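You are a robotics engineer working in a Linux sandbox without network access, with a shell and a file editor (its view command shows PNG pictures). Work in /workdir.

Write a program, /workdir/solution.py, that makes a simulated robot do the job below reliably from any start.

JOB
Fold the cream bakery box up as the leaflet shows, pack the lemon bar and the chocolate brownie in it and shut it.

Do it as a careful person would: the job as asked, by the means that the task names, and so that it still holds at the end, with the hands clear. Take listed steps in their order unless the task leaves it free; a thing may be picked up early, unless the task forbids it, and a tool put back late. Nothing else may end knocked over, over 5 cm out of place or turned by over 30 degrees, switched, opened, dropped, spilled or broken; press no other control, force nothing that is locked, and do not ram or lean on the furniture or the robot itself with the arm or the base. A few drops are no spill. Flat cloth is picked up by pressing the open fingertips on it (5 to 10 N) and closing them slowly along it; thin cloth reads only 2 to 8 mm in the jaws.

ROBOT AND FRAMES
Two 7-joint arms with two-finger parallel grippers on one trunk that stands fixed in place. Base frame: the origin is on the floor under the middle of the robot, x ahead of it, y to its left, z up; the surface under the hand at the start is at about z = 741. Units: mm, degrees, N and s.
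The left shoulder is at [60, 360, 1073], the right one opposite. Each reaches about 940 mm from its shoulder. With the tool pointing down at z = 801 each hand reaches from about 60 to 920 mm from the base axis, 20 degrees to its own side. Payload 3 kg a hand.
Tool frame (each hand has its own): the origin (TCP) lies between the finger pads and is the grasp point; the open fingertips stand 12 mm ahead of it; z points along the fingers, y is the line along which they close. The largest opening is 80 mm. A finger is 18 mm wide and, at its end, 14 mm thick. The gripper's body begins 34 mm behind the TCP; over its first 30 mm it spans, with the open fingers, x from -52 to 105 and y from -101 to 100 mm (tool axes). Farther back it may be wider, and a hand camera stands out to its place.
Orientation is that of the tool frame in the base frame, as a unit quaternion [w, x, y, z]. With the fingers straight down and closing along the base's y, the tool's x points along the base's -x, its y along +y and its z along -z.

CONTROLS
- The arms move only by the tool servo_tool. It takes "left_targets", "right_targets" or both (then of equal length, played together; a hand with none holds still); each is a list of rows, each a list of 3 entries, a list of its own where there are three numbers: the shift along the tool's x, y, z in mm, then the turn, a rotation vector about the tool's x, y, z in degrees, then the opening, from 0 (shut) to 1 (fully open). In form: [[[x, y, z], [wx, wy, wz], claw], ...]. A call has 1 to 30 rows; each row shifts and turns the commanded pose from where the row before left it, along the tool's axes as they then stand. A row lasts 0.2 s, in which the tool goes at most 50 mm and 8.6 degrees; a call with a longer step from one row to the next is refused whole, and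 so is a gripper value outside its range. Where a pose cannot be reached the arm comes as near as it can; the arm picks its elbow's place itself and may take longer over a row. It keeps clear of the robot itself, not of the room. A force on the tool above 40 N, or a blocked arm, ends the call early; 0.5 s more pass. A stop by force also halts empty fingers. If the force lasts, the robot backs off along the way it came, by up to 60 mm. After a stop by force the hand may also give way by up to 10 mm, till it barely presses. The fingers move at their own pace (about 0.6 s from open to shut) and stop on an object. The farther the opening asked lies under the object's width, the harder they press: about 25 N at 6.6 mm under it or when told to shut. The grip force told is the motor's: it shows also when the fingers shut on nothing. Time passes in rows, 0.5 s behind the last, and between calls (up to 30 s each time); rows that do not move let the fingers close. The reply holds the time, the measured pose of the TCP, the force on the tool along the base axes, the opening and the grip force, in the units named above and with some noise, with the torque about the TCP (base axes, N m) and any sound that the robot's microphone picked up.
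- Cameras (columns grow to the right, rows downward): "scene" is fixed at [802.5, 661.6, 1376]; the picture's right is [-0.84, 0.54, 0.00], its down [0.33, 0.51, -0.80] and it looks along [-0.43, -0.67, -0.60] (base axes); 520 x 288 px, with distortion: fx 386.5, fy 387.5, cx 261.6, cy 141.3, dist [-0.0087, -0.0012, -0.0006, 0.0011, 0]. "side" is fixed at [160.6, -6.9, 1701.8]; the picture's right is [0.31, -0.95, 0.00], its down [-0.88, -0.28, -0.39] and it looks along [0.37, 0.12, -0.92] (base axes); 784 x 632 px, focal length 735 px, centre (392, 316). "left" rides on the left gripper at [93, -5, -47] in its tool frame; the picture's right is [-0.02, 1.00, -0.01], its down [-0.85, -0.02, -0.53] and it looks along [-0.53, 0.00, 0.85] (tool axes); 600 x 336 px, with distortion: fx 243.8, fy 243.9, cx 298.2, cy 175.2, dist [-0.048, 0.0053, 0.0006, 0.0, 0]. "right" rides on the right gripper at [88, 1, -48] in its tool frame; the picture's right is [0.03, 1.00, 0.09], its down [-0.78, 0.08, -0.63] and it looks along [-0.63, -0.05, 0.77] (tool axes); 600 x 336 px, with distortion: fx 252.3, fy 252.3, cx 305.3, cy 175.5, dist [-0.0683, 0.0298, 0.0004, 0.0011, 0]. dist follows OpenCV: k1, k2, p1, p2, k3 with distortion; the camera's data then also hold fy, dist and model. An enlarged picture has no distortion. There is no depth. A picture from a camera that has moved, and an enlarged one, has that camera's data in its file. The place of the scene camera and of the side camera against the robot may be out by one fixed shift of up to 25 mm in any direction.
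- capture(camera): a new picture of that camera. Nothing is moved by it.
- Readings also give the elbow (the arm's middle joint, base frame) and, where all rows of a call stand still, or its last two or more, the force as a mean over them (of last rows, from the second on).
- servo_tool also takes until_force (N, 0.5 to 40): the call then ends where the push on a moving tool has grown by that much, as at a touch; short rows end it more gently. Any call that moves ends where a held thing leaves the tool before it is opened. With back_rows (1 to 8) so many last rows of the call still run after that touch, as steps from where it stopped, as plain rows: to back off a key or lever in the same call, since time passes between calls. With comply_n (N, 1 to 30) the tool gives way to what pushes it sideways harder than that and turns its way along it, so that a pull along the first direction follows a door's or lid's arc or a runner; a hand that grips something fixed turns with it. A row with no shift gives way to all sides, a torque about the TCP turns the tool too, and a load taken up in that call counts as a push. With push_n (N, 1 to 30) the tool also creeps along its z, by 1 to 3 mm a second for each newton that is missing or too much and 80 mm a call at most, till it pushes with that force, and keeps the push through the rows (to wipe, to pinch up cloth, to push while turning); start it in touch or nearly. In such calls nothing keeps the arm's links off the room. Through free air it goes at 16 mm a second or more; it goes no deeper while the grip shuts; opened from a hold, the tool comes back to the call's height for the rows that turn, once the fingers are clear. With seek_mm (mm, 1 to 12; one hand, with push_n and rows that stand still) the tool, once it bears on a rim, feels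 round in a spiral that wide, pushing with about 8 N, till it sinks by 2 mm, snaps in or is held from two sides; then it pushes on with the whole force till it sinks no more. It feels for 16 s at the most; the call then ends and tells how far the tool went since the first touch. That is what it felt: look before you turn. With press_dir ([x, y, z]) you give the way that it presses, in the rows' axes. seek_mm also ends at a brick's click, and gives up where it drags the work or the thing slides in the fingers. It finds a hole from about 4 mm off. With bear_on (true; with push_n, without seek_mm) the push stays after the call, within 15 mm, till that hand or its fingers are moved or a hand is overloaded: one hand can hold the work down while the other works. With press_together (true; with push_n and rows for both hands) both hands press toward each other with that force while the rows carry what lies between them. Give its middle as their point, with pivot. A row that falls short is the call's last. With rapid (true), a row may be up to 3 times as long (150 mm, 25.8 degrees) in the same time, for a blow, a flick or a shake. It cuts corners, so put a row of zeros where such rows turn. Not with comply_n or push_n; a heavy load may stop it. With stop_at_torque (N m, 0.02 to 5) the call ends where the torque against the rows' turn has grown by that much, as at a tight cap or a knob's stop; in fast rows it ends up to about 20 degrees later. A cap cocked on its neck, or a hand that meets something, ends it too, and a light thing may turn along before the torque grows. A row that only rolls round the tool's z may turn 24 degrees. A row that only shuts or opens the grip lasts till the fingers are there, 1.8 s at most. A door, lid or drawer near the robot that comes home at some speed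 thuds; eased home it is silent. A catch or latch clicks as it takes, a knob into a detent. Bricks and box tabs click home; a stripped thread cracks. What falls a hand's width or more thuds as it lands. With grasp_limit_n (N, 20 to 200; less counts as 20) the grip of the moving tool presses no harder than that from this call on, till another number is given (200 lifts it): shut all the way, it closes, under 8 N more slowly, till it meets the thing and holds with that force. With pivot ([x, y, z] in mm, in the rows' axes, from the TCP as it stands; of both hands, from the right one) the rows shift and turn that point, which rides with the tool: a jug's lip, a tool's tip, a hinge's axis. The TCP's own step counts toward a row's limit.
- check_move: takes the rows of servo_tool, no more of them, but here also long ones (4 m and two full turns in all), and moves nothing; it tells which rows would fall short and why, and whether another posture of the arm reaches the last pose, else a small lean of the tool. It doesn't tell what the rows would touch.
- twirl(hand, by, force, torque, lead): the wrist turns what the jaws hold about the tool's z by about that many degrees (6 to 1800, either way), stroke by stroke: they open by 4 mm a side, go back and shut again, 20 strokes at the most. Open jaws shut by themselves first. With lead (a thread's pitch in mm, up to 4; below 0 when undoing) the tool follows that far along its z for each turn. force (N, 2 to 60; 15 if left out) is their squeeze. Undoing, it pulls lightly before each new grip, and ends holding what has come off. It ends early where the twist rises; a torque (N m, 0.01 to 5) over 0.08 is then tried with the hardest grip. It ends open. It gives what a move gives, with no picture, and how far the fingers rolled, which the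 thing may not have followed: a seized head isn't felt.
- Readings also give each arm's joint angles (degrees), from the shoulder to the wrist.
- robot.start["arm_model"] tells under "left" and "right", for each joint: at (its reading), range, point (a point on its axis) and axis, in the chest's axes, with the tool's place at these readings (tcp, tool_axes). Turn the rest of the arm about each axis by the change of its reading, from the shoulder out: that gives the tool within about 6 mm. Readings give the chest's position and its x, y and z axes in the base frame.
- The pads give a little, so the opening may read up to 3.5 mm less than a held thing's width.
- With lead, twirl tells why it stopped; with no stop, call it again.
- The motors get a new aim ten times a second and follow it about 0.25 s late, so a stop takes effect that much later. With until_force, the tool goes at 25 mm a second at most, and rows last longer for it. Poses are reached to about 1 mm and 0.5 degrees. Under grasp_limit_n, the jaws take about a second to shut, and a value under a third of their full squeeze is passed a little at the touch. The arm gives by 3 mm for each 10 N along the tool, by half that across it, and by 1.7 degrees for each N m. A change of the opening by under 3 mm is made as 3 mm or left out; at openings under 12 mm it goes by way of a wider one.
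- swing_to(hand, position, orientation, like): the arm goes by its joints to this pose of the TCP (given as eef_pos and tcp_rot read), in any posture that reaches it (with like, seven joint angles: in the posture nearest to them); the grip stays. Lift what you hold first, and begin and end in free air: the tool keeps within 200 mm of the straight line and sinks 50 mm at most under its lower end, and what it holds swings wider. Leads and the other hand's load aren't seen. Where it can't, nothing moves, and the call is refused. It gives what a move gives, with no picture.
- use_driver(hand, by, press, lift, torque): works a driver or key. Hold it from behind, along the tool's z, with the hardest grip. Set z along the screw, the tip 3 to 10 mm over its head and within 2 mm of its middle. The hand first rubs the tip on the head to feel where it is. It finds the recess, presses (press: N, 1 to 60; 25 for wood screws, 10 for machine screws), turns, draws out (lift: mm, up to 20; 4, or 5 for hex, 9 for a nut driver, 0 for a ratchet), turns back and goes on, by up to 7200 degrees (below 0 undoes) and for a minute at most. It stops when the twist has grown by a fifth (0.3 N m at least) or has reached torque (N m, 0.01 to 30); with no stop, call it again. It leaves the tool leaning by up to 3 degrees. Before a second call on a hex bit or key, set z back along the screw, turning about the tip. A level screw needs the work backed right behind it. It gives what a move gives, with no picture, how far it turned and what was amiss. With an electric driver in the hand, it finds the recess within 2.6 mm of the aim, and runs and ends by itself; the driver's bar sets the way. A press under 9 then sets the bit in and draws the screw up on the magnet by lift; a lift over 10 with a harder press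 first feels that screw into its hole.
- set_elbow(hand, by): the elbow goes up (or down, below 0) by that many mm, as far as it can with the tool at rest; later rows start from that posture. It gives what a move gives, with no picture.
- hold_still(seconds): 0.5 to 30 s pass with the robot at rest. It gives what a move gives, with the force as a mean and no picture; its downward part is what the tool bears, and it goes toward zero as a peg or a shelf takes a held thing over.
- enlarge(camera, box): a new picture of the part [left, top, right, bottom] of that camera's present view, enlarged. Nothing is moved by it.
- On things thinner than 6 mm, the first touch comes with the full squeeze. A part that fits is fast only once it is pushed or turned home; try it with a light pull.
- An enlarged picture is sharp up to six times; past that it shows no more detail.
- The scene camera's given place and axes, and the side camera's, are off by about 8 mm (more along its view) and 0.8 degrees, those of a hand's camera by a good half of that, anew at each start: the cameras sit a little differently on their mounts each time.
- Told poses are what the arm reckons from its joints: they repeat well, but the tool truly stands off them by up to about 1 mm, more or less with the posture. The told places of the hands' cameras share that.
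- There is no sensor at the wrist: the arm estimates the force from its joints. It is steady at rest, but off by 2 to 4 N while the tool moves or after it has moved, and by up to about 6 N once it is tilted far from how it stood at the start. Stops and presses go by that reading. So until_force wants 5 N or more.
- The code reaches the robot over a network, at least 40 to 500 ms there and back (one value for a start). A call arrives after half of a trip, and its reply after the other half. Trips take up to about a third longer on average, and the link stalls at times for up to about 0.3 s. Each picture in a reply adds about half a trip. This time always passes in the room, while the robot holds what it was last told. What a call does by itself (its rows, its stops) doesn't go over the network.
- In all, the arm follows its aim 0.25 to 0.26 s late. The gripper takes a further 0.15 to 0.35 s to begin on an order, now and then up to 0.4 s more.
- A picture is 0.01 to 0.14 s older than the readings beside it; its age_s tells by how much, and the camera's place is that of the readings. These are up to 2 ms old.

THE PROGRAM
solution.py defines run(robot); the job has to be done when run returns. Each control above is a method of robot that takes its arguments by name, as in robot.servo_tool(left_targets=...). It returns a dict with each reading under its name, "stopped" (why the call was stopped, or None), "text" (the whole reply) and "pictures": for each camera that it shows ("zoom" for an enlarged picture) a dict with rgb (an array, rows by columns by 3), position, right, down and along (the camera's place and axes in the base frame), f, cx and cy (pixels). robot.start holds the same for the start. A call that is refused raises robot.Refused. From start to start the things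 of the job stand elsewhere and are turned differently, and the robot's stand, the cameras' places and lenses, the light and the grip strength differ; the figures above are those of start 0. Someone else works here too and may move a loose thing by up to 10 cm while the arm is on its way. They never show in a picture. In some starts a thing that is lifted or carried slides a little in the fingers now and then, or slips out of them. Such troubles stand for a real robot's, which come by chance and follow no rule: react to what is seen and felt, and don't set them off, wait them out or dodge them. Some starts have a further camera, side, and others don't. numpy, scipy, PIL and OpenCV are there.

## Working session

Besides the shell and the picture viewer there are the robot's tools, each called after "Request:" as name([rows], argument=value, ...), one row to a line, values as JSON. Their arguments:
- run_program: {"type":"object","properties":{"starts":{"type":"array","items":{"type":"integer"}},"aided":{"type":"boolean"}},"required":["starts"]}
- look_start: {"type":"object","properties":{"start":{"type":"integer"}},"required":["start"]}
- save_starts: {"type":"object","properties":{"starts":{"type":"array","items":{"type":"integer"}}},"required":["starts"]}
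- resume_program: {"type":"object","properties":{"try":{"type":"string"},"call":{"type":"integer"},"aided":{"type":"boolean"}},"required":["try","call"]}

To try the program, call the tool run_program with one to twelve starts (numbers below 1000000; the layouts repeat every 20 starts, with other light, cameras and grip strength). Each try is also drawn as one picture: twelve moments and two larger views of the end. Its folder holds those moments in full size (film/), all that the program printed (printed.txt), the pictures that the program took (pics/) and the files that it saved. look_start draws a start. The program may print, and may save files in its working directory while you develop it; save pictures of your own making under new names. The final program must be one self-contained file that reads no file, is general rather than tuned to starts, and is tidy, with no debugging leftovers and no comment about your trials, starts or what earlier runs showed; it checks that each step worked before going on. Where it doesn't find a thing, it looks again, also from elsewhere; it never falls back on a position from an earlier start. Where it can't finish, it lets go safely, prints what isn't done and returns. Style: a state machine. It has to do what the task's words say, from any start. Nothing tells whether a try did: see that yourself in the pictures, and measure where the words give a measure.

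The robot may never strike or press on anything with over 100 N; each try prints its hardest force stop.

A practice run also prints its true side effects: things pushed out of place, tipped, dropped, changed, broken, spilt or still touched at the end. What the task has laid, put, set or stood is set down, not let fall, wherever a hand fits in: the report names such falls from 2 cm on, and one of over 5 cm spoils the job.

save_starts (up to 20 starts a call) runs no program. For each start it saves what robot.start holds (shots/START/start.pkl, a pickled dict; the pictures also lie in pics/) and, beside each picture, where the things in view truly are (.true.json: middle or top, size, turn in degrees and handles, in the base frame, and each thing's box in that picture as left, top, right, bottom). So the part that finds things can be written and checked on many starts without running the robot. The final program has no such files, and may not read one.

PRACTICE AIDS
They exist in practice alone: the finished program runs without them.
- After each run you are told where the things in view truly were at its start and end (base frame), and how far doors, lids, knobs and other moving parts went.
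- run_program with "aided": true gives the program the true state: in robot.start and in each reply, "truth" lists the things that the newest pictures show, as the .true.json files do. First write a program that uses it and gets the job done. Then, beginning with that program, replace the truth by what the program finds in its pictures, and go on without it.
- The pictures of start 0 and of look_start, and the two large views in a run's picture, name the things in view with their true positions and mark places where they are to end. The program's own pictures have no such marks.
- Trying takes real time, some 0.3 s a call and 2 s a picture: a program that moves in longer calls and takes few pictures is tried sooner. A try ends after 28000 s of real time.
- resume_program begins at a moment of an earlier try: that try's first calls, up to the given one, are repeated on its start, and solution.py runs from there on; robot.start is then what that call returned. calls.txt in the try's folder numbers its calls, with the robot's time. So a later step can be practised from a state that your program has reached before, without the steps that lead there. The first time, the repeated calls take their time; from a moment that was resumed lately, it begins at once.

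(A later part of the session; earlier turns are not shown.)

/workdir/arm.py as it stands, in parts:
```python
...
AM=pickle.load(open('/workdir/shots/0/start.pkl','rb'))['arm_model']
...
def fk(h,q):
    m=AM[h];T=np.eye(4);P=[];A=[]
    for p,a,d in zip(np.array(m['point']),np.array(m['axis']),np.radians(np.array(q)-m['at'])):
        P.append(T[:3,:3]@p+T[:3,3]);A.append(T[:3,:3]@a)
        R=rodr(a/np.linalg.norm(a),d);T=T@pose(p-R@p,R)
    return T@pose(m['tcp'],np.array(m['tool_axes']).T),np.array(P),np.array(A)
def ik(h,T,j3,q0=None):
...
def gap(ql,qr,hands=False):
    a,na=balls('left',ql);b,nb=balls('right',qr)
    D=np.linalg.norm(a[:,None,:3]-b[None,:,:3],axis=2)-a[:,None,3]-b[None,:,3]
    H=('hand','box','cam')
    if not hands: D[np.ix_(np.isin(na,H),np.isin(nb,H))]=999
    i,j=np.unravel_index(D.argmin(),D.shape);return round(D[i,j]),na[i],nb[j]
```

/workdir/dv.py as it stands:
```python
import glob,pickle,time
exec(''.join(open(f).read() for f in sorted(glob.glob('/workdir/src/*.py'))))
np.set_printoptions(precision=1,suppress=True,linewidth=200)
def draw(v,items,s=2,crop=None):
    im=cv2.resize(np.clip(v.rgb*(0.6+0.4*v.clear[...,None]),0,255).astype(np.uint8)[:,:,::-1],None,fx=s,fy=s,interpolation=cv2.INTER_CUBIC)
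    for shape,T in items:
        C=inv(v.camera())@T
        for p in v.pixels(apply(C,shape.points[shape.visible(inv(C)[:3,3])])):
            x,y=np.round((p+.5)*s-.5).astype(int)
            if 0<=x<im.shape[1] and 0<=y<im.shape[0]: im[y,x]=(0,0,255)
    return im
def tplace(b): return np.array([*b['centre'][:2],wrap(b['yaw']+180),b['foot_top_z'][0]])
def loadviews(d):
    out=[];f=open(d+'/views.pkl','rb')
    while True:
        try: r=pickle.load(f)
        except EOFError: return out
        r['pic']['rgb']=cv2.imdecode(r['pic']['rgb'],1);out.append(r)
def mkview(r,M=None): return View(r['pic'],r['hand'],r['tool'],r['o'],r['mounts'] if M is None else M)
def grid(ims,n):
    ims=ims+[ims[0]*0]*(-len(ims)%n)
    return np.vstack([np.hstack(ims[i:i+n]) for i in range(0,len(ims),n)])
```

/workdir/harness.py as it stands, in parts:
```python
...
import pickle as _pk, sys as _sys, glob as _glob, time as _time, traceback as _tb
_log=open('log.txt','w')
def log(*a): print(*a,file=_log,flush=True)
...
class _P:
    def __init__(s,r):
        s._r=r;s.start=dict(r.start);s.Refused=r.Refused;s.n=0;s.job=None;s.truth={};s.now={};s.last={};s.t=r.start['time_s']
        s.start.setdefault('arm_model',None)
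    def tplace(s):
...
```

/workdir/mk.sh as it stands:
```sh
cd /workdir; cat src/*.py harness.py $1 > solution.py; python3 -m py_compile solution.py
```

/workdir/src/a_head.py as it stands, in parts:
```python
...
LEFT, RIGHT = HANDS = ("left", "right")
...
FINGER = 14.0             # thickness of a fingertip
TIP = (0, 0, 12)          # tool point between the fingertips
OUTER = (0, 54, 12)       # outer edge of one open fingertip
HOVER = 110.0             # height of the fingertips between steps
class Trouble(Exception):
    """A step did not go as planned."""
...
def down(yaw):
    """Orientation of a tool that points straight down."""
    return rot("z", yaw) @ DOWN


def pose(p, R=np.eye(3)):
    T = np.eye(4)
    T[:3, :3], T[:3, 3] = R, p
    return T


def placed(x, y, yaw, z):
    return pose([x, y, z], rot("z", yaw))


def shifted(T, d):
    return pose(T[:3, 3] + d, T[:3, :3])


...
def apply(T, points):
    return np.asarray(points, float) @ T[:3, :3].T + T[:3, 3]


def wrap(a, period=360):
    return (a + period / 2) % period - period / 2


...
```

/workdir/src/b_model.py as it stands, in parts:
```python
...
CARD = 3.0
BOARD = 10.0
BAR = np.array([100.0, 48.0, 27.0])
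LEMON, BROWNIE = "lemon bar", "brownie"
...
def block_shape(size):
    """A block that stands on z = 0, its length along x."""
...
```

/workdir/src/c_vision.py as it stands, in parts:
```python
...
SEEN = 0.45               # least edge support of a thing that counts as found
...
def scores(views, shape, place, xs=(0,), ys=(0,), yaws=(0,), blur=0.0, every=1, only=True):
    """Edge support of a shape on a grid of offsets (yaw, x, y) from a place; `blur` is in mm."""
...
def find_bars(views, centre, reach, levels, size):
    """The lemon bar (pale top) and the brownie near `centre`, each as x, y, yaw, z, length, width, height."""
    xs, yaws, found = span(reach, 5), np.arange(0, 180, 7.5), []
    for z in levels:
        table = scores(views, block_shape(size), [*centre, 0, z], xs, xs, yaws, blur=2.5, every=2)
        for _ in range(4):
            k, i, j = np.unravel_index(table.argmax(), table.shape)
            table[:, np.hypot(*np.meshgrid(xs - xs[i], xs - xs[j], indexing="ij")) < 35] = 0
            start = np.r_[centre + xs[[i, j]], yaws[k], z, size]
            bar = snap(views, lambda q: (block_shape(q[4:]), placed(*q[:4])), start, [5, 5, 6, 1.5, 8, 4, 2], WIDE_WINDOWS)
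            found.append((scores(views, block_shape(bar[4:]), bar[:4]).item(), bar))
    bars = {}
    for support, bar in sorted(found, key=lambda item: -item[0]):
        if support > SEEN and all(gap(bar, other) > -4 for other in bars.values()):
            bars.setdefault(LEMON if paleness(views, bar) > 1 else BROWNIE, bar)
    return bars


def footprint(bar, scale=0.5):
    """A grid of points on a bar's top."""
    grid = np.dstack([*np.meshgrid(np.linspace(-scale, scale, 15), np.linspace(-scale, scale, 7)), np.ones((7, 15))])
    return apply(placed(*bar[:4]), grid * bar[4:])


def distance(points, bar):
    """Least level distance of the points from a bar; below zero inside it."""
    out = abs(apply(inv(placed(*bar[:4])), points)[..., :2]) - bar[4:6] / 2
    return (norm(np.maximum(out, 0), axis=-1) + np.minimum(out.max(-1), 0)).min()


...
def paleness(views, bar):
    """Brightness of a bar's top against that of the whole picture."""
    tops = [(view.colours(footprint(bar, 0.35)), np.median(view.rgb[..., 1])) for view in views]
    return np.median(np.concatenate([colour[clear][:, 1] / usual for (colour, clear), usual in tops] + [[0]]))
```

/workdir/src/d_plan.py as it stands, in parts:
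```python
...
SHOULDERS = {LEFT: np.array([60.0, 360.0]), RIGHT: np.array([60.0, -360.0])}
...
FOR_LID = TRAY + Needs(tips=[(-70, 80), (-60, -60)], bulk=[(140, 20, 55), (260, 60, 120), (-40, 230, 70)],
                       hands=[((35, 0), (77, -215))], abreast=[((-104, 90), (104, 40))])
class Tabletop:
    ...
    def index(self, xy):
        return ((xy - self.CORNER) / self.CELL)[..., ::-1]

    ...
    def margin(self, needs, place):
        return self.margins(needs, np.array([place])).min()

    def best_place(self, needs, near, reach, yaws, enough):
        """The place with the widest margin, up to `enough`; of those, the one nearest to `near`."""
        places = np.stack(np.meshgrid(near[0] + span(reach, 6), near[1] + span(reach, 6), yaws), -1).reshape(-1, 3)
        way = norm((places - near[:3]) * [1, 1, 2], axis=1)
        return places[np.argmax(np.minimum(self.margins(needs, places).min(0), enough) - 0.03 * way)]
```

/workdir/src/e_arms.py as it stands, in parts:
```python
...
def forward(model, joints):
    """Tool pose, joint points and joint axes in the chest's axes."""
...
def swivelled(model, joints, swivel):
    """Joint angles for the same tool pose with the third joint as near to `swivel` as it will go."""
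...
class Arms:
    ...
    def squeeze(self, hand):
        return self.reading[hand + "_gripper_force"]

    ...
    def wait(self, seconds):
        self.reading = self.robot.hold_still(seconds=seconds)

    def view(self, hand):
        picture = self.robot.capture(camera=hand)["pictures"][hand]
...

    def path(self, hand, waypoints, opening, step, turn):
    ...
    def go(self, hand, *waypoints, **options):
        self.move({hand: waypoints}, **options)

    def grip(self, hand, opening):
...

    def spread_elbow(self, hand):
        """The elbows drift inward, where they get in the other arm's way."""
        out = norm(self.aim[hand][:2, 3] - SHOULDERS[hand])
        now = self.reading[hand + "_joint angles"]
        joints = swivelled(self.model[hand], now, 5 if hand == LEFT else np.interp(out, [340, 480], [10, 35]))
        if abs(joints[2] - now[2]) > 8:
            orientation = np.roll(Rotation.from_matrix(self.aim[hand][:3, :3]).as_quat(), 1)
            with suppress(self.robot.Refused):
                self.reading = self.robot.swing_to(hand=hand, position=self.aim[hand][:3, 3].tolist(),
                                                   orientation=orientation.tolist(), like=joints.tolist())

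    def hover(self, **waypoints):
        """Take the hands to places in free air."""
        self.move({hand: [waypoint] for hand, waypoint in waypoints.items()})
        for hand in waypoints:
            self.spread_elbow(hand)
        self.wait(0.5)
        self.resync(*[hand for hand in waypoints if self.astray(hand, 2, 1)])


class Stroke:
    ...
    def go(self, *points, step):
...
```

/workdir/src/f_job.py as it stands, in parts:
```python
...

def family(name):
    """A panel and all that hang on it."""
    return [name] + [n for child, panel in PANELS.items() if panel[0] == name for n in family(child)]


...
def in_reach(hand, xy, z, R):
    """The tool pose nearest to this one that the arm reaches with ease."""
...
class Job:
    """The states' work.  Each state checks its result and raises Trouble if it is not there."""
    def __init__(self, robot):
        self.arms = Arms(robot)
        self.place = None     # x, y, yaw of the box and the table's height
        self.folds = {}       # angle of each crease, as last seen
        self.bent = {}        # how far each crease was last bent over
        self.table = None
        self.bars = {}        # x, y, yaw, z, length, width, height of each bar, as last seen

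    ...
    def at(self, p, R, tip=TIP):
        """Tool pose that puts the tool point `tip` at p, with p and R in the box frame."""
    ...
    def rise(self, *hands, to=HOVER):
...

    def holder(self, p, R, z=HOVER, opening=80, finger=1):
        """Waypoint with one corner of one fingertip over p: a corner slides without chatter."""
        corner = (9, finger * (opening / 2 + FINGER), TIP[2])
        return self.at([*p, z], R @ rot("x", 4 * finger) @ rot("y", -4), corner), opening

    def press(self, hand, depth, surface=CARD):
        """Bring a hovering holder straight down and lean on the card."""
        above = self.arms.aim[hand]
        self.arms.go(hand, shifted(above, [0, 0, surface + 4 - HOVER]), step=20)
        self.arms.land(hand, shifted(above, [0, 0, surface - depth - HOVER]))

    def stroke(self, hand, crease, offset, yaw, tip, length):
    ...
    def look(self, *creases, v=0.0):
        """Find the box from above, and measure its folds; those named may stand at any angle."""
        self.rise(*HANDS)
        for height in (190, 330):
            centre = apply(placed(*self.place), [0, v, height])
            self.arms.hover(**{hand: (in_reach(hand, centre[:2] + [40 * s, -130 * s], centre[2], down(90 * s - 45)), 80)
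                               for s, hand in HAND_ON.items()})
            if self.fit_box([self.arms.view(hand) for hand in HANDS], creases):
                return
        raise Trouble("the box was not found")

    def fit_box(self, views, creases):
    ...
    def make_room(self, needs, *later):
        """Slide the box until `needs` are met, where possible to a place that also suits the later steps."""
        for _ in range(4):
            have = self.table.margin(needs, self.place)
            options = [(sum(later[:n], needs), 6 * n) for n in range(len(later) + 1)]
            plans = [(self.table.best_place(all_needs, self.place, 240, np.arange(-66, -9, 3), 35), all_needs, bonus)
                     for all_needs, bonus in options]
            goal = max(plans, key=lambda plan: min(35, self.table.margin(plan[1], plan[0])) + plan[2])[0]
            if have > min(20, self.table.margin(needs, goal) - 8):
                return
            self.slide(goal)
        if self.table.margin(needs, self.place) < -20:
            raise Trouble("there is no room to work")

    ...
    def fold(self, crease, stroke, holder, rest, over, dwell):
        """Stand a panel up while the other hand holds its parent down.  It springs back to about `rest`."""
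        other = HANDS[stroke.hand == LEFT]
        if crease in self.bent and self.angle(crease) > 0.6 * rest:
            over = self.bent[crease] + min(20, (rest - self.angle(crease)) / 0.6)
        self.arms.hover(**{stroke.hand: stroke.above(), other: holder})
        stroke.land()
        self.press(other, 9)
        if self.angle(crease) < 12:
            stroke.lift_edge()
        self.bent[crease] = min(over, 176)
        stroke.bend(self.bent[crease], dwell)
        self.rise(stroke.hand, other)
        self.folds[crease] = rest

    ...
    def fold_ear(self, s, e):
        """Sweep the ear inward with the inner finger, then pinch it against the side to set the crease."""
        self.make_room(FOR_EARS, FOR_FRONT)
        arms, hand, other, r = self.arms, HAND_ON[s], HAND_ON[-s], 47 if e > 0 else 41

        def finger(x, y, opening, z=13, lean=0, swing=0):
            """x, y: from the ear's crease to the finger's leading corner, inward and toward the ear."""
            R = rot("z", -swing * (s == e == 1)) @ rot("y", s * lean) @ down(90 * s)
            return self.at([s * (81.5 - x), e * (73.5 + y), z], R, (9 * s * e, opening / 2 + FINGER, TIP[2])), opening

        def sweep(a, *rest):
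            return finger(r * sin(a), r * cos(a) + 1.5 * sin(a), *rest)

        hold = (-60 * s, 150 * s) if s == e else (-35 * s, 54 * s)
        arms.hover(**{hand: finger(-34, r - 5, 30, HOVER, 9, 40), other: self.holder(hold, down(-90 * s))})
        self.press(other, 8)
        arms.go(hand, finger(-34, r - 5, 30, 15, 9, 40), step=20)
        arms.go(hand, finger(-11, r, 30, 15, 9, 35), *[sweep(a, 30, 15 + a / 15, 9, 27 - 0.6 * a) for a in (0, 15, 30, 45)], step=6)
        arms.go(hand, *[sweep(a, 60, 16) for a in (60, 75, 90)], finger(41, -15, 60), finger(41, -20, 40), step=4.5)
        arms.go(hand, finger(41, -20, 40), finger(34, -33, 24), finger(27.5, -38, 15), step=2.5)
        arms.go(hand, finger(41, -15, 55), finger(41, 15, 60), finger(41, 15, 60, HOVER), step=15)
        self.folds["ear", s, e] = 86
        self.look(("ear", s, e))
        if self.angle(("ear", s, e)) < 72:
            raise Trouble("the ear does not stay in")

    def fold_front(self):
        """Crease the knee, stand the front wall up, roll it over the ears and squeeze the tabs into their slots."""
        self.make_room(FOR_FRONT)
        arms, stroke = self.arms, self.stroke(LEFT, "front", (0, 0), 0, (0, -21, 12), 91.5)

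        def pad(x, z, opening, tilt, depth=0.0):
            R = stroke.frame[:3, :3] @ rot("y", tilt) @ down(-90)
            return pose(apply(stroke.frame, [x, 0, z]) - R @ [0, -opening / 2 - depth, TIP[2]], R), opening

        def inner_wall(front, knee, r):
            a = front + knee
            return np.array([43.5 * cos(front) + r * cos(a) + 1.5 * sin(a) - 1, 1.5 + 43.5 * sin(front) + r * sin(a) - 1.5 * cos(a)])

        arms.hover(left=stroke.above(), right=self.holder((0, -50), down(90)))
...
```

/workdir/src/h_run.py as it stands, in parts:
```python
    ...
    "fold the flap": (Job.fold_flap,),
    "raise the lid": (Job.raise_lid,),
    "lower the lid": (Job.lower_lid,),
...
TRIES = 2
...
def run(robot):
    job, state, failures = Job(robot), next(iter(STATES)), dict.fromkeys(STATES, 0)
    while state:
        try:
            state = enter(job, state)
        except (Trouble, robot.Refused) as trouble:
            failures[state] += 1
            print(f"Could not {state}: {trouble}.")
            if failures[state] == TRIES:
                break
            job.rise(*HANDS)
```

```bash
cd /workdir && cat > src/f_pack.py <<'E'
    def look_for_bars(self, wanted):
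        """Look from two sides where the bars were last seen, then farther round and on the way to the box."""
        last = np.mean([self.bars[name][:2] if name in self.bars else self.table.bars_at for name in wanted], 0)
        size = np.mean([bar[4:] for bar in self.bars.values()] or [BAR], 0)
        for centre, height, reach in ((last, 210, 130), (last, 320, 190), ((last + self.place[:2]) / 2, 300, 190), (self.place[:2], 250, 130)):
            views = []
            for yaw in (-170, -70):
                self.arms.hover(left=(in_reach(LEFT, centre + 40 * down(yaw)[:2, 0], self.place[3] + height, down(yaw)), 80))
                views.append(self.arms.view(LEFT))
            bars = find_bars(views, centre, reach, self.place[3] + [2, BOARD + 1], size)
            self.bars.update(bars)
            if all(name in bars for name in wanted):
                return
        raise Trouble("the " + " or the ".join(wanted) + " was not found")

    def finger_room(self, name, offset):
        """Room between the other bar and the fingers that hold this one `offset` off its middle."""
        bar = self.bars[name]
        fingers = apply(placed(*bar[:4]), [(offset + x, s * (bar[5] / 2 + FINGER), 0) for x in (-9, 0, 9) for s in (-1, 1)])
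        return min([20] + [distance(fingers, other) for other in self.bars.values() if other is not bar])

    def in_box(self, bar):
        return apply(inv(placed(*self.place)), footprint(bar)).reshape(-1, 3)

    def pack_bar(self):
        """Move the bar that is easier to take into the box, with a grip too light to dent it."""
        self.make_room(FOR_LID)
        arms, wanted = self.arms, [name for name in (LEMON, BROWNIE) if name not in self.packed]
        arms.hover(right=in_reach(RIGHT, self.place[:2] + [20, -270], self.place[3] + 230, down(45)))
        self.look_for_bars(wanted)
        name, offset = max(((name, offset) for name in wanted for offset in (0, -10, 10)),
                           key=lambda grasp: min(self.finger_room(*grasp), 4 if grasp[1] else 20))
        bar = self.bars[name]
        width, foot = bar[5] + 1, BOARD if bar[3] - self.place[3] > 0.6 * BOARD else 0
        yaw = self.place[2] - 90 + wrap(bar[2] - self.place[2] + 80, 180) + 10

        def over_bar(z):
            return pose([*apply(placed(*bar[:4]), [offset, 0, 0])[:2], self.place[3] + z + TIP[2]], down(yaw))

        arms.go(LEFT, over_bar(HOVER))
        arms.go(LEFT, over_bar(foot + bar[6] + 25), opening=width + np.clip(self.finger_room(name, offset), 6, 16), step=12)
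        arms.wait(0.5)
        if scores([arms.view(LEFT)], block_shape(bar[4:]), bar[:4], blur=1.5).item() < SEEN:
            raise Trouble(f"the {name} is no longer where it was")
        arms.go(LEFT, over_bar(foot + GRIP_HEIGHT), step=6)
        self.grip_softly(width)
        arms.go(LEFT, over_bar(CARRY + GRIP_HEIGHT), step=8)
        self.check_load(name)
        u = -35.0
        for other in self.packed:
            taken = self.in_box(self.bars[other])[:, 0]
            u = max(35, taken.max() + width / 2 + 17) if taken.mean() < 0 else min(-35, taken.min() - width / 2 - 17)
        middle = apply(inv(arms.aim[LEFT]), [*bar[:2], self.place[3] + CARRY])
        arms.go(LEFT, self.at([u, -3, CARRY], down(-90), middle), step=12, turn=4)
        self.check_load(name)
        arms.go(LEFT, self.at([u, -3, CARD + 1.5], down(-90), middle), step=4)
        arms.grip(LEFT, arms.opening[LEFT] + 6)
        arms.rise(LEFT, self.place[3] + 70, step=5)
        views = self.look(v=-20)
        seen = find_bars(views, self.place[:2], 60, [self.place[3] + CARD + 1], bar[4:])
        self.bars.update(seen)
        if name not in seen or (abs(self.in_box(seen[name])[:, :2] + [0, 4]) > [73, 67]).any():
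            raise Trouble(f"the {name} does not lie in the box")
        self.packed.append(name)

    def grip_softly(self, width):
        """Close a little further each time; the jaws make small steps only by way of a wider opening."""
        arms, T = self.arms, self.arms.aim[LEFT]
        for opening in width - np.arange(0, 6, 0.5):
            arms.go(LEFT, *[(T, opening + 3.6)] * 2, *[(T, opening)] * 5)
            if arms.squeeze(LEFT) > 3:
                return
        raise Trouble("nothing is between the fingers")

    def check_load(self, name):
        if self.arms.squeeze(LEFT) < 0.8:
            raise Trouble(f"the {name} is not in the fingers")

E
python3 - <<'E'
p='src/f_job.py';s=open(p).read()
s=s.replace("def family","GRIP_HEIGHT = 8.0         # of the fingertips above the foot of a bar\nCARRY = 58.0              # height of a carried bar's foot\n\n\ndef family",1)
s=s.replace("as last seen\n\n    # ---- helpers: moving","as last seen\n        self.packed = []\n\n    # ---- helpers: moving")
s=s.replace("""            if self.fit_box([self.arms.view(hand) for hand in HANDS], creases):
                return
""","""            views = [self.arms.view(hand) for hand in HANDS]
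            if self.fit_box(views, creases):
                return views
""")
s=s.replace("""            options = [(sum(later[:n], needs), 6 * n) for n in range(len(later) + 1)]
            plans = [(self.table.best_place(all_needs, self.place, 240, np.arange(-66, -9, 3), 35), all_needs, bonus)
                     for all_needs, bonus in options]
            goal = max(plans, key=lambda plan: min(35, self.table.margin(plan[1], plan[0])) + plan[2])[0]
            if have > min(20, self.table.margin(needs, goal) - 8):
""","""            for n in range(len(later), -1, -1):
                all_needs = sum(later[:n], needs)
                goal = self.table.best_place(all_needs, self.place, 240, np.arange(-66, -14, 3), 35)
                if self.table.margin(all_needs, goal) > 12:
                    break
            if have > min(8, self.table.margin(needs, goal) - 8):
""")
open(p,'w').write(s)
p='src/c_vision.py';s=open(p).read()
s=s.replace("paleness(views, bar) > 1 ","paleness(views, bar) > 0.62 ").replace("np.median(view.rgb[..., 1])","np.percentile(view.rgb[..., 1], 98)").replace("against that of the whole picture","against the brightest in the picture").replace("usual","white")
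open(p,'w').write(s)
p='src/h_run.py';s=open(p).read()
s=s.replace('''    "raise the lid"''','''    "pack the first bar": (Job.pack_bar,),
    "pack the second bar": (Job.pack_bar,),
    "raise the lid"''')
open(p,'w').write(s)
p='src/f_pack.py';s=open(p).read()
s=s.replace("self.place[3] + [2, BOARD + 1]","self.place[3] + np.array([2, BOARD + 1])")
open(p,'w').write(s)
E
cat > sm.sh <<'E'
for d in /workdir/runs/$1*; do echo $d; grep -E "^#|!" $d/log.txt | python3 -c "
import sys,re
last={}
for l in sys.stdin:
    l=l.rstrip()
    if l.startswith('# fit'):
        w=l.split();o=[]
        for x in w[2:]:
            m=re.match(r'(.+)=(-?\d+)(?:/(-?\d+))?$',x)
            if m:
                a=int(m[2]);b=int(m[3] or m[2]);p=last.get(m[1],(0,0));last[m[1]]=(a,b)
                if abs(a-p[0])<4 and abs(b-p[1])<3 and abs(a-b)<5: continue
            if x!='True' and not re.match(r'[\d.]+s$',x): o.append(x)
        l='  '+' '.join(o)
    elif '!' in l: l=' '.join(l.split()[:3])+' '+l[l.index('!'):]
    print(l[:230])
"; done
E
chmod +x sm.sh; ./mk.sh
```

```text
(no output)
```

Request:
run_program(starts=[15], aided=true)

```text
start 15: the program crashed; ended at 309 s after 151 calls; force stops 0; side effects: bake box lid is still touched; bake box right back ear is still touched; picture: runs/057_start15/film.png
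truly, at the start (base frame, mm): cream bakery box middle [450.0, -79.0, 733.0], turned 180.0 degrees; lemon bar middle [476.0, 185.0, 755.0], turned -126.0 degrees; cream bakery box inside top [450.0, -81.0, 734.0], turned 180.0 degrees; chocolate brownie middle [375.0, 212.0, 755.0], turned -85.0 degrees; serving board middle [424.0, 183.0, 736.0], turned -105.0 degrees; cream bakery box left lid wing middle [543.0, -273.0, 733.0], turned to 0.0 degrees (shut 90.0, open 0.0); cream bakery box left back ear middle [552.0, -177.0, 733.0], turned to 0.0 degrees (shut 90.0, open 0.0); cream bakery box inner wall middle [450.0, 69.0, 733.0], turned to 0.0 degrees (shut 90.0, open 0.0); cream bakery box lid middle [449.0, -270.0, 733.0], turned to 0.0 degrees (shut 90.0, open 0.0); cream bakery box back wall middle [449.0, -177.0, 733.0], turned to -0.0 degrees (shut 90.0, open 0.0); cream bakery box wall top middle [450.0, 44.0, 733.0], turned to -0.0 degrees (shut 90.0, open 0.0); cream bakery box lid flap middle [449.0, -359.0, 733.0], turned to 0.0 degrees (shut 90.0, open 0.0); cream bakery box left side middle [553.0, -79.0, 733.0], turned to 0.0 degrees (shut 90.0, open 0.0); cream bakery box left front ear middle [553.0, 21.0, 733.0], turned to -0.0 degrees (shut 90.0, open 0.0); cream bakery box front wall middle [450.0, 19.0, 733.0], turned to -0.0 degrees (shut 90.0, open 0.0); cream bakery box right lid wing middle [356.0, -273.0, 733.0], turned to 0.0 degrees (shut 90.0, open 0.0)
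truly, at the end (base frame, mm): cream bakery box middle [440.0, -120.0, 733.0], turned 152.0 degrees; lemon bar middle [476.0, 185.0, 755.0], turned -126.0 degrees; cream bakery box inside top [439.0, -121.0, 734.0], turned 152.0 degrees; chocolate brownie middle [375.0, 212.0, 755.0], turned -85.0 degrees; cream bakery box right back ear middle [333.0, -171.0, 754.0], turned to 26.5 degrees (shut 90.0, open 0.0); cream bakery box left lid wing middle [433.0, -335.0, 733.0], turned to 0.1 degrees (shut 90.0, open 0.0); cream bakery box right lid wing middle [267.0, -248.0, 733.0], turned to 0.0 degrees (shut 90.0, open 0.0); cream bakery box left back ear middle [457.0, -213.0, 756.0], turned to 86.3 degrees (shut 90.0, open 0.0); cream bakery box back wall middle [395.0, -207.0, 733.0], turned to -0.1 degrees (shut 90.0, open 0.0); cream bakery box lid middle [351.0, -289.0, 733.0], turned to 0.1 degrees (shut 90.0, open 0.0); cream bakery box right side middle [368.0, -82.0, 755.0], turned to 89.1 degrees (shut 90.0, open 0.0); cream bakery box left side middle [514.0, -158.0, 754.0], turned to 86.4 degrees (shut 90.0, open 0.0); cream bakery box lid flap middle [310.0, -367.0, 733.0], turned to 0.0 degrees (shut 90.0, open 0.0); cream bakery box right front ear middle [427.0, -27.0, 755.0], turned to 84.8 degrees (shut 90.0, open 0.0); cream bakery box left front ear middle [525.0, -78.0, 756.0], turned to 84.3 degrees (shut 90.0, open 0.0); cream bakery box front wall middle [486.0, -33.0, 733.0], turned to 0.0 degrees (shut 90.0, open 0.0)
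truly, parts that move: cream bakery box left lid wing turns from 90 (shut) to 0 (open) degrees: 0 at the start, 0 to 0.1 on the way, 0.1 at the end; cream bakery box left back ear turns from 90 (shut) to 0 (open) degrees: 0 at the start, -27.9 to 162.2 on the way, 86.3 at the end; cream bakery box inner wall turns from 90 (shut) to 0 (open) degrees: 0 at the start, 0 to 0.2 on the way, 0.2 at the end; cream bakery box lid turns from 90 (shut) to 0 (open) degrees: 0 at the start, 0 to 0.1 on the way, 0.1 at the end; cream bakery box back wall turns from 90 (shut) to 0 (open) degrees: -0 at the start, -0.1 to -0 on the way, -0.1 at the end; cream bakery box wall top turns from 90 (shut) to 0 (open) degrees: -0 at the start, -0.2 to 0.1 on the way, -0.2 at the end; cream bakery box lid flap turns from 90 (shut) to 0 (open) degrees: 0 at the start, 0 to 0 on the way, 0 at the end; cream bakery box left side turns from 90 (shut) to 0 (open) degrees: 0 at the start, 0 to 146.4 on the way, 86.4 at the end
Could not fold the near back ear: a hand fell short of its aim.
Traceback (most recent call last):
  File "solution.py", line 1191, in run
    state = enter(job, state)
  File "solution.py", line 1267, in enter
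    try: return _enter(job,state)
                ~~~~~~^^^^^^^^^^^
  File "solution.py", line 1184, in enter
    return work(job, *arguments) or order[order.index(state) + 1]
           ~~~~^^^^^^^^^^^^^^^^^
  File "solution.py", line 943, in fold_ear
    arms.go(hand, finger(-11, r, 30, 15, 9, 35), *[sweep(a, 30, 15 + a / 15, 9, 27 - 0.6 * a) for a in (0, 15, 30, 45)], step=6)
    ~~~~~~~^^^^^^^^^^^^^^^^^^^^^^^^^^^^^^^^^^^^^^^^^^^^^^^^^^^^^^^^^^^^^^^^^^^^^^^^^^^^^^^^^^^^^^^^^^^^^^^^^^^^^^^^^^^^^^^^^^^^^
  File "solution.py", line 634, in go
    self.move({hand: waypoints}, **options)
    ~~~~~~~~~^^^^^^^^^^^^^^^^^^^^^^^^^^^^^^
  File "solution.py", line 631, in move
    raise Trouble("a hand fell short of its aim")
<run_path>.Trouble: a hand fell short of its aim

During handling of the above exception, another exception occurred:

Traceback (most recent call last):
  File "solution.py", line 1271, in run
    try: _run(_P(robot))
         ~~~~^^^^^^^^^^^
  File "solution.py", line 1197, in run
    job.rise(*HANDS)
    ~~~~~~~~^^^^^^^^
  File "solution.py", line 770, in rise
    self.arms.rise(hand, self.place[3] + to + TIP[2])
    ~~~~~~~~~~~~~~^^^^^^^^^^^^^^^^^^^^^^^^^^^^^^^^^^^
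  File "solution.py", line 648, in rise
    self.go(hand, shifted(self.aim[hand], [0, 0, z - self.aim[hand][2, 3]]), step=step)
    ~~~~~~~^^^^^^^^^^^^^^^^^^^^^^^^^^^^^^^^^^^^^^^^^^^^^^^^^^^^^^^^^^^^^^^^^^^^^^^^^^^^
  File "solution.py", line 634, in go
    self.move({hand: waypoints}, **options)
    ~~~~~~~~~^^^^^^^^^^^^^^^^^^^^^^^^^^^^^^
  File "solution.py", line 631, in move
    raise Trouble("a hand fell short of its aim")
<run_path>.Trouble: a hand fell short of its aim
```

```bash
cd /workdir; ./sm.sh 057
```

```text
/workdir/runs/057_start15
# == find the box (call 0, t 0)
  449.2,-79.9,0.1,730.7 err 0.2,-0.9,0.1,-0.8 s1.41
# == fold the near side (call 41, t 58)
  441.9,-119.7,-24.0,730.7 err -0.1,-0.7,0.0,-0.8 s1.46
  443.5,-120.2,-25.2,730.7 err 0.5,-1.2,-0.2,-0.8 s1.07 s-=89/87 e-+=-14/-13 e--=-14/-13
# == fold the far side (call 76, t 140)
  442.0,-120.3,-26.7,730.7 err 0.0,-1.3,0.3,-0.8 s0.83 s+=88/87 e++=-13/-13 e+-=-14/-13
# == fold the far front ear (call 98, t 197)
  440.6,-120.3,-27.4,730.7 err -0.4,-1.3,-0.4,-0.8 s0.88 e++=84/84
# == fold the far back ear (call 114, t 230)
  440.7,-120.6,-27.6,730.7 err -0.3,-0.6,0.4,-0.8 s0.85 e+-=87/86
# == fold the near front ear (call 129, t 261)
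  439.9,-120.4,-27.6,730.7 err -0.1,-0.4,0.4,-0.8 s0.79 e-+=86/85
# == fold the near back ear (call 144, t 292)
150 servo fold_ear:17 !left hand out of reach, approached as far as the arm can: row 10 (row 10: the arm would meet the other arm; short by 3.0 mm and 0.0 degrees)
# TROUBLE Trouble('a hand fell short of its aim') ['fold_ear', 'go', 'move'] [61.6, 37.8, 3.3, 119.0, -25.1, 17.4, -30.0] [-1.0, 25.0, 4.0, 150.6, -22.0, 0.0, -38.0]
151 servo rise:2<rise:2 !left hand out of reach, approached as far as the arm can: row 1 (row 1: the arm would meet the other arm; short by 20.0 mm and 0.0 degrees)
```

```bash
cd /workdir && grep -E "^(13[89]|14[0-9]|15[01]) |swing" runs/057_start15/log.txt | cut -c1-220 | tail -22
```

```text
17 swing spread_elbow:8<hover:4 R(-0,-200,271) e(-0.1,-0.2,0.6) F(-0,-1,0) w80.0/80.0/0.1 j-8,-24,20,151,10,52,-166 
37 swing spread_elbow:8<hover:4 L(-40,90,191) e(-0.2,-0.2,0.5) F(3,0,-0) w80.0/80.0/0.0 j31,5,14,138,-2,38,-88 
38 swing spread_elbow:8<hover:4 R(40,-170,190) e(-0.0,-0.3,-0.2) F(1,0,-1) w80.0/80.0/0.1 j-13,-3,28,148,3,35,-33 
52 swing spread_elbow:8<hover:4 L(-95,58,190) e(-0.2,0.2,0.0) F(1,0,-1) w80.0/80.0/0.1 j42,6,8,136,-2,38,-84 
73 swing spread_elbow:8<hover:4 R(89,-103,190) e(-0.0,-0.3,-0.2) F(-1,-0,-1) w80.0/80.0/0.1 j-13,-5,28,149,4,36,-33 
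78 swing spread_elbow:8<hover:4 R(184,-35,124) e(0.3,0.4,0.5) F(0,-0,0) w80.0/80.0/0.1 j-22,24,34,128,-26,32,-33 
95 swing spread_elbow:8<hover:4 R(91,-100,190) e(-0.1,0.1,0.1) F(-1,-3,-0) w80.0/80.0/0.0 j-20,-5,35,149,5,35,-34 
100 swing spread_elbow:8<hover:4 R(145,103,117) e(0.2,-0.3,-0.6) F(-2,-5,1) w29.8/30.0/0.0 j-9,36,35,112,-17,39,10 
111 swing spread_elbow:8<hover:4 R(94,-98,190) e(-0.3,-0.1,-0.1) F(-0,-3,-1) w79.6/80.0/0.2 j-14,-5,29,149,4,36,-34 
116 swing spread_elbow:8<hover:4 R(146,-118,117) e(-0.1,-0.0,-0.0) F(-1,-2,0) w30.0/30.0/0.1 j-24,14,30,140,-4,35,-53 
138 servo fold_ear:20 L(-85,98,122) e(-0.2,0.3,0.2) F(2,1,0) w60.4/60.0/0.1 R(88,-45,19) e(0.2,0.6,7.1) F(2,-4,20) w79.2/80.0/0.2 s-=86 e-+=85
139 servo rise:2<rise:2 R(88,-46,122) e(-0.5,-0.2,-0.0) F(-1,-2,-1) w79.5/80.0/0.1 box=440,-120,-28t0
140 servo hover:2<look:5 L(-96,96,190) e(-0.5,-0.3,-0.1) F(3,1,-2) w80.0/80.0/0.1 R(96,-97,190) e(0.3,0.1,-0.1) F(-1,-1,-0) w79.5/80.0/0.0 
141 swing spread_elbow:8<hover:4 L(-96,97,190) e(-0.2,-0.2,-0.1) F(2,0,-0) w80.0/80.0/0.0 j36,4,10,139,-1,37,-88 
142 hold_ wait:1<hover:5 
145 servo hover:2<fold_ear:14 L(-146,-118,117) e(-0.1,0.2,-0.4) F(1,1,-2) w30.0/30.0/0.1 R(112,-141,127) e(-0.6,0.6,0.2) F(0,0,-1) w79.5/80.0/0.1 
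146 hold_ wait:1<hover:5 
147 servo press:3<fold_ear:15 R(113,-142,24) e(0.3,0.1,0.3) F(1,-1,1) w79.5/80.0/0.0 
148 servo land:4<press:4 R(113,-141,19) e(-0.0,0.5,7.1) F(-1,-2,20) w79.5/80.0/0.0 
149 servo fold_ear:16 L(-146,-118,22) e(-0.4,0.0,-0.1) F(2,1,-2) w30.0/30.0/0.1 R(113,-141,19) e(-0.0,0.5,7.1) F(-1,-2,20) w79.5/80.0/0.1 
150 servo fold_ear:17 L(-95,-120,24) e(-12.4,-7.5,-1.0) F(1,0,-1) w29.9/30.0/0.0 R(113,-141,19) e(-0.0,0.5,7.1) F(-1,-2,20) w79.5/80.0/0.0 s-=89 e--=26 !left hand out of reach, approached as far as the arm can: row 10 (r
151 servo rise:2<rise:2 L(-95,-120,24) e(-0.0,0.0,-97.6) F(1,0,-1) w29.9/30.0/0.0 R(113,-141,19) e(-0.0,0.5,7.1) F(-1,-2,20) w79.5/80.0/0.0  !left hand out of reach, approached as far as the arm can: row 1 (row 1: the ar
```

```bash
cd /workdir && cat > m3.py <<'E'
import arm
from dv import *
ql=[61.6, 37.8, 3.3, 119.0, -25.1, 17.4, -30.0];qr=[-1.0, 25.0, 4.0, 150.6, -22.0, 0.0, -38.0]
print(arm.gap(ql,qr))
for j in (-10,10,15,24,35):
    q=swivelled(arm.AM['right'],qr,j);print('R',q,arm.gap(ql,q))
for j in (-20,-10,10,20):
    q=swivelled(arm.AM['left'],ql,j);print('L',q,arm.gap(q,qr))
T=arm.fk('right',qr)[0];T[2,3]+=108
for j in(4,10,16,24,30): print(arm.ik('right',T,j))
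E
python3 m3.py
```

```text
(26, 'm7', 'fb')
R [ 28.7  26.3 -10.  146.2  57.2   5.6 -99.6] (47, 'm7', 'w')
R [-11.8  26.3  10.  147.7 -47.9   3.1 -17.8] (59, 'm7', 'fb')
R [-18.2  27.3  15.  146.3 -56.8   5.4 -11. ] (72, 'm7', 'fb')
R [-28.5  29.5  24.  144.7 -67.1   9.9  -3.8] (75, 'hand', 'm7')
R [-40.6  33.4  35.  143.4 -75.9  16.2   1.2] (75, 'hand', 'm7')
L [ 89.6  40.4 -20.  119.2  22.   16.9 -63.7] (26, 'm7', 'fb')
L [ 77.4  38.2 -10.  120.    0.6  15.4 -48.4] (26, 'm7', 'fb')
L [ 54.2  38.5  10.  118.  -35.3  19.6 -23. ] (26, 'm7', 'fb')
L [ 43.9  40.6  20.  116.6 -47.9  23.7 -15.1] (26, 'm7', 'fb')
[  4.5   3.    4.  155.7   3.5  16.8 -57.4]
[ -1.7   3.   10.  155.7   2.5  16.8 -56.6]
[ -7.9   3.1  16.  155.7   1.5  16.7 -55.9]
[-16.2   3.3  24.  155.7  -0.   16.7 -54.8]
[-22.4   3.5  30.  155.7  -1.3  16.7 -53.9]
```

```bash
cd /workdir && python3 - <<'E'
p='src/e_arms.py';s=open(p).read()
a=s.index("    def spread_elbow");b=s.index("    def hover")
s=s[:a]+'''    def spread_elbow(self, hand, stray=60.0):
        """The elbows drift inward, where they get in the other arm's way.  The tool strays by `stray` at most."""
        model, T, now = self.model[hand], self.aim[hand], np.array(self.reading[hand + "_joint angles"])
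        swivel = 5 if hand == LEFT else np.interp(norm(T[:2, 3] - SHOULDERS[hand]), [340, 480], [10, 35])
        for _ in range(4):
            for share in (1, 0.6, 0.35, 0.2, 0.1):
                joints = swivelled(model, now, now[2] + share * (swivel - now[2]))
                if norm(apply(forward(model, (now + joints) / 2)[0] - forward(model, now)[0], OUTER)) < stray:
                    break
            if abs(swivel - now[2]) < 8 or abs(joints - now).max() < 3:
                return
            try:
                orientation = np.roll(Rotation.from_matrix(T[:3, :3]).as_quat(), 1).tolist()
                self.reading = self.robot.swing_to(hand=hand, position=T[:3, 3].tolist(), orientation=orientation, like=joints.tolist())
            except self.robot.Refused:
                return
            now = np.array(self.reading[hand + "_joint angles"])

'''+s[b:]
open(p,'w').write(s)
p='src/f_job.py';s=open(p).read()
s=s.replace("""        self.arms.go(hand, shifted(above, [0, 0, surface + 4 - HOVER]), step=20)
""","""        self.arms.go(hand, shifted(above, [0, 0, surface + 6 - HOVER]), step=20)
        if hand == RIGHT:
            self.arms.spread_elbow(hand, stray=3)
""")
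s=s.replace("""    def holder(self""","""    def let_go(self):
        \"\"\"Free both hands after a failure; either may have to wait for the other.\"\"\"
        arms, table = self.arms, 760 if self.place is None else self.place[3]
        for hand in HANDS * 2:
            with suppress(Trouble, arms.robot.Refused):
                if arms.squeeze(hand) > 1:
                    arms.grip(hand, min(80, arms.width(hand) + 10))
                arms.rise(hand, table + HOVER + 60, step=10)

    def holder(self""")
open(p,'w').write(s)
p='src/h_run.py';s=open(p).read()
s=s.replace("""            if failures[state] == TRIES:
                break
            job.rise(*HANDS)
""","""            job.let_go()
            if failures[state] == TRIES:
                break
""").replace("""        try:
            state = enter""","""        try:
            if failures[state] and job.table:
                job.look(*job.doubtful)
            state = enter""")
open(p,'w').write(s)
p='src/f_job.py';s=open(p).read()
s=s.replace("        self.packed = []\n","        self.packed = []\n        self.doubtful = []    # creases that the present state moves\n")
s=s.replace("""        other = HANDS[stroke.hand == LEFT]
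""","""        other, self.doubtful = HANDS[stroke.hand == LEFT], [crease]
""")
s=s.replace("""47 if e > 0 else 41
""","""47 if e > 0 else 41
        self.doubtful = [("ear", s, e)]
""")
s=s.replace("""(0, -21, 12), 91.5)
""","""(0, -21, 12), 91.5)
        self.doubtful = ["front", "inner"]
""")
open(p,'w').write(s)
p='harness.py';s=open(p).read()
s=s.replace("            cur={","""            g=_arm.gap(r['left_joint angles'],r['right_joint angles'])
            if g[0]<45 and not {g[1],g[2]}<={'m7','hand','box','cam'}: t+=f" !gap{g} j3 {r['left_joint angles'][2]} {r['right_joint angles'][2]}"
            cur={""",1).replace("_log=open","_sys.path.insert(0,'/workdir');import arm as _arm\n_log=open",1)
open(p,'w').write(s)
E
./mk.sh; sed -n 143,146p runs/057_start15/calls.txt | cut -c1-100
```

```text
143 292.7 s capture
144 292.9 s capture
145 296.4 s servo_tool
146 297.6 s hold_still
```

```bash
cd /workdir && python3 - <<'E'
p='harness.py';s=open(p).read()
s=s.replace("s.start.setdefault('arm_model',None)","s.start.setdefault('arm_model',None);s.state=''")
open(p,'w').write(s)
E
./mk.sh
```

```text
(no output)
```

Request:
resume_program(try="057_start15", call=144, aided=true)

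```text
start 15: the program ran to its end; ended at 345 s after 30 calls; force stops 0; side effects: none; picture: runs/058_start15/film.png
truly, at the start (base frame, mm): cream bakery box middle [450.0, -79.0, 733.0], turned 180.0 degrees; lemon bar middle [476.0, 185.0, 755.0], turned -126.0 degrees; cream bakery box inside top [450.0, -81.0, 734.0], turned 180.0 degrees; chocolate brownie middle [375.0, 212.0, 755.0], turned -85.0 degrees; serving board middle [424.0, 183.0, 736.0], turned -105.0 degrees; cream bakery box left lid wing middle [543.0, -273.0, 733.0], turned to 0.0 degrees (shut 90.0, open 0.0); cream bakery box left back ear middle [552.0, -177.0, 733.0], turned to 0.0 degrees (shut 90.0, open 0.0); cream bakery box inner wall middle [450.0, 69.0, 733.0], turned to 0.0 degrees (shut 90.0, open 0.0); cream bakery box lid middle [449.0, -270.0, 733.0], turned to 0.0 degrees (shut 90.0, open 0.0); cream bakery box back wall middle [449.0, -177.0, 733.0], turned to -0.0 degrees (shut 90.0, open 0.0); cream bakery box wall top middle [450.0, 44.0, 733.0], turned to -0.0 degrees (shut 90.0, open 0.0); cream bakery box lid flap middle [449.0, -359.0, 733.0], turned to 0.0 degrees (shut 90.0, open 0.0); cream bakery box left side middle [553.0, -79.0, 733.0], turned to 0.0 degrees (shut 90.0, open 0.0); cream bakery box left front ear middle [553.0, 21.0, 733.0], turned to -0.0 degrees (shut 90.0, open 0.0); cream bakery box front wall middle [450.0, 19.0, 733.0], turned to -0.0 degrees (shut 90.0, open 0.0); cream bakery box right lid wing middle [356.0, -273.0, 733.0], turned to 0.0 degrees (shut 90.0, open 0.0)
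truly, at the end (base frame, mm): cream bakery box middle [439.0, -119.0, 733.0], turned 152.0 degrees; lemon bar middle [476.0, 185.0, 755.0], turned -126.0 degrees; cream bakery box inside top [439.0, -121.0, 734.0], turned 152.0 degrees; chocolate brownie middle [375.0, 212.0, 755.0], turned -85.0 degrees; cream bakery box left back ear middle [456.0, -213.0, 756.0], turned to 86.3 degrees (shut 90.0, open 0.0); cream bakery box left side middle [513.0, -158.0, 754.0], turned to 86.4 degrees (shut 90.0, open 0.0); serving board middle [424.0, 183.0, 736.0], turned -105.0 degrees; cream bakery box right back ear middle [353.0, -158.0, 756.0], turned to 85.8 degrees (shut 90.0, open 0.0); cream bakery box back wall middle [393.0, -206.0, 733.0], turned to -0.0 degrees (shut 90.0, open 0.0); cream bakery box left lid wing middle [431.0, -335.0, 733.0], turned to 0.2 degrees (shut 90.0, open 0.0); cream bakery box lid middle [350.0, -289.0, 733.0], turned to 0.0 degrees (shut 90.0, open 0.0); cream bakery box left front ear middle [524.0, -78.0, 756.0], turned to 84.3 degrees (shut 90.0, open 0.0); cream bakery box right side middle [366.0, -81.0, 754.0], turned to 86.2 degrees (shut 90.0, open 0.0); cream bakery box right front ear middle [425.0, -26.0, 756.0], turned to 84.8 degrees (shut 90.0, open 0.0); cream bakery box inner wall middle [508.0, 11.0, 733.0], turned to 0.2 degrees (shut 90.0, open 0.0); cream bakery box lid flap middle [309.0, -367.0, 733.0], turned to 0.0 degrees (shut 90.0, open 0.0)
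truly, parts that move: cream bakery box left lid wing turns from 90 (shut) to 0 (open) degrees: 0 at the start, 0 to 0.2 on the way, 0.2 at the end; cream bakery box left back ear turns from 90 (shut) to 0 (open) degrees: 0 at the start, -27.9 to 162.2 on the way, 86.3 at the end; cream bakery box inner wall turns from 90 (shut) to 0 (open) degrees: 0 at the start, 0 to 0.2 on the way, 0.2 at the end; cream bakery box lid turns from 90 (shut) to 0 (open) degrees: 0 at the start, 0 to 0.1 on the way, 0 at the end; cream bakery box back wall turns from 90 (shut) to 0 (open) degrees: -0 at the start, -0.1 to -0 on the way, -0 at the end; cream bakery box wall top turns from 90 (shut) to 0 (open) degrees: -0 at the start, -0.2 to 0.1 on the way, -0.2 at the end; cream bakery box lid flap turns from 90 (shut) to 0 (open) degrees: 0 at the start, 0 to 0 on the way, 0 at the end; cream bakery box left side turns from 90 (shut) to 0 (open) degrees: 0 at the start, 0 to 146.4 on the way, 86.4 at the end
Could not find the box: a hand fell short of its aim.
Could not find the box: the flat box was not found.
```

```bash
cd /workdir; ./sm.sh 058
```

```text
/workdir/runs/058_start15
# resumed /workdir/runs/057_start15/state_144_292.5.pkl
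# == fold the near back ear (call 144, t 293)
147 servo press:3<fold_ear:16 !gap(13, 'hand', 'fb') j3 5.6 3.2
156 servo rise:2<rise:2 !gap(-1, 'm7', 'fb') j3 15.8 57.0 box=439,-119,-28t0
157 servo hover:2<look:5 !gap(16, 'm7', 'fb') j3 16.2 84.7  !left hand out of reach, approached as far as the arm can: row 1 (row 1: the arm would meet the other arm; short by 11.0 mm and 1.0 degrees)
# TROUBLE Trouble('a hand fell short of its aim') ['fold_ear', 'look', 'hover', 'move'] [46.1, 24.1, 16.2, 121.5, -11.2, 35.8, -48.8] [-79.5, 11.9, 84.7, 153.5, -28.2, 24.0, -26.3]
158 servo rise:2<let_go:7 !gap(15, 'm7', 'fb') j3 17.9 84.7
159 servo rise:2<let_go:7 !gap(19, 'm7', 'fb') j3 17.9 101.4
  439.3,-120.4,-27.8,730.7 err 0.3,-1.4,0.2,-0.8 s0.82 s-=89/86 e-+=86/85 e--=86/86 s+=87/86 e++=83/84 e+-=86/86
# == find the box (call 165, t 333)
# TROUBLE Trouble('the flat box was not found') ['survey'] [17.3, -22.2, 7.7, 132.8, 3.0, 69.4, 23.5] [-108.5, 41.0, 134.7, 135.6, -28.2, 77.7, 41.0]
```

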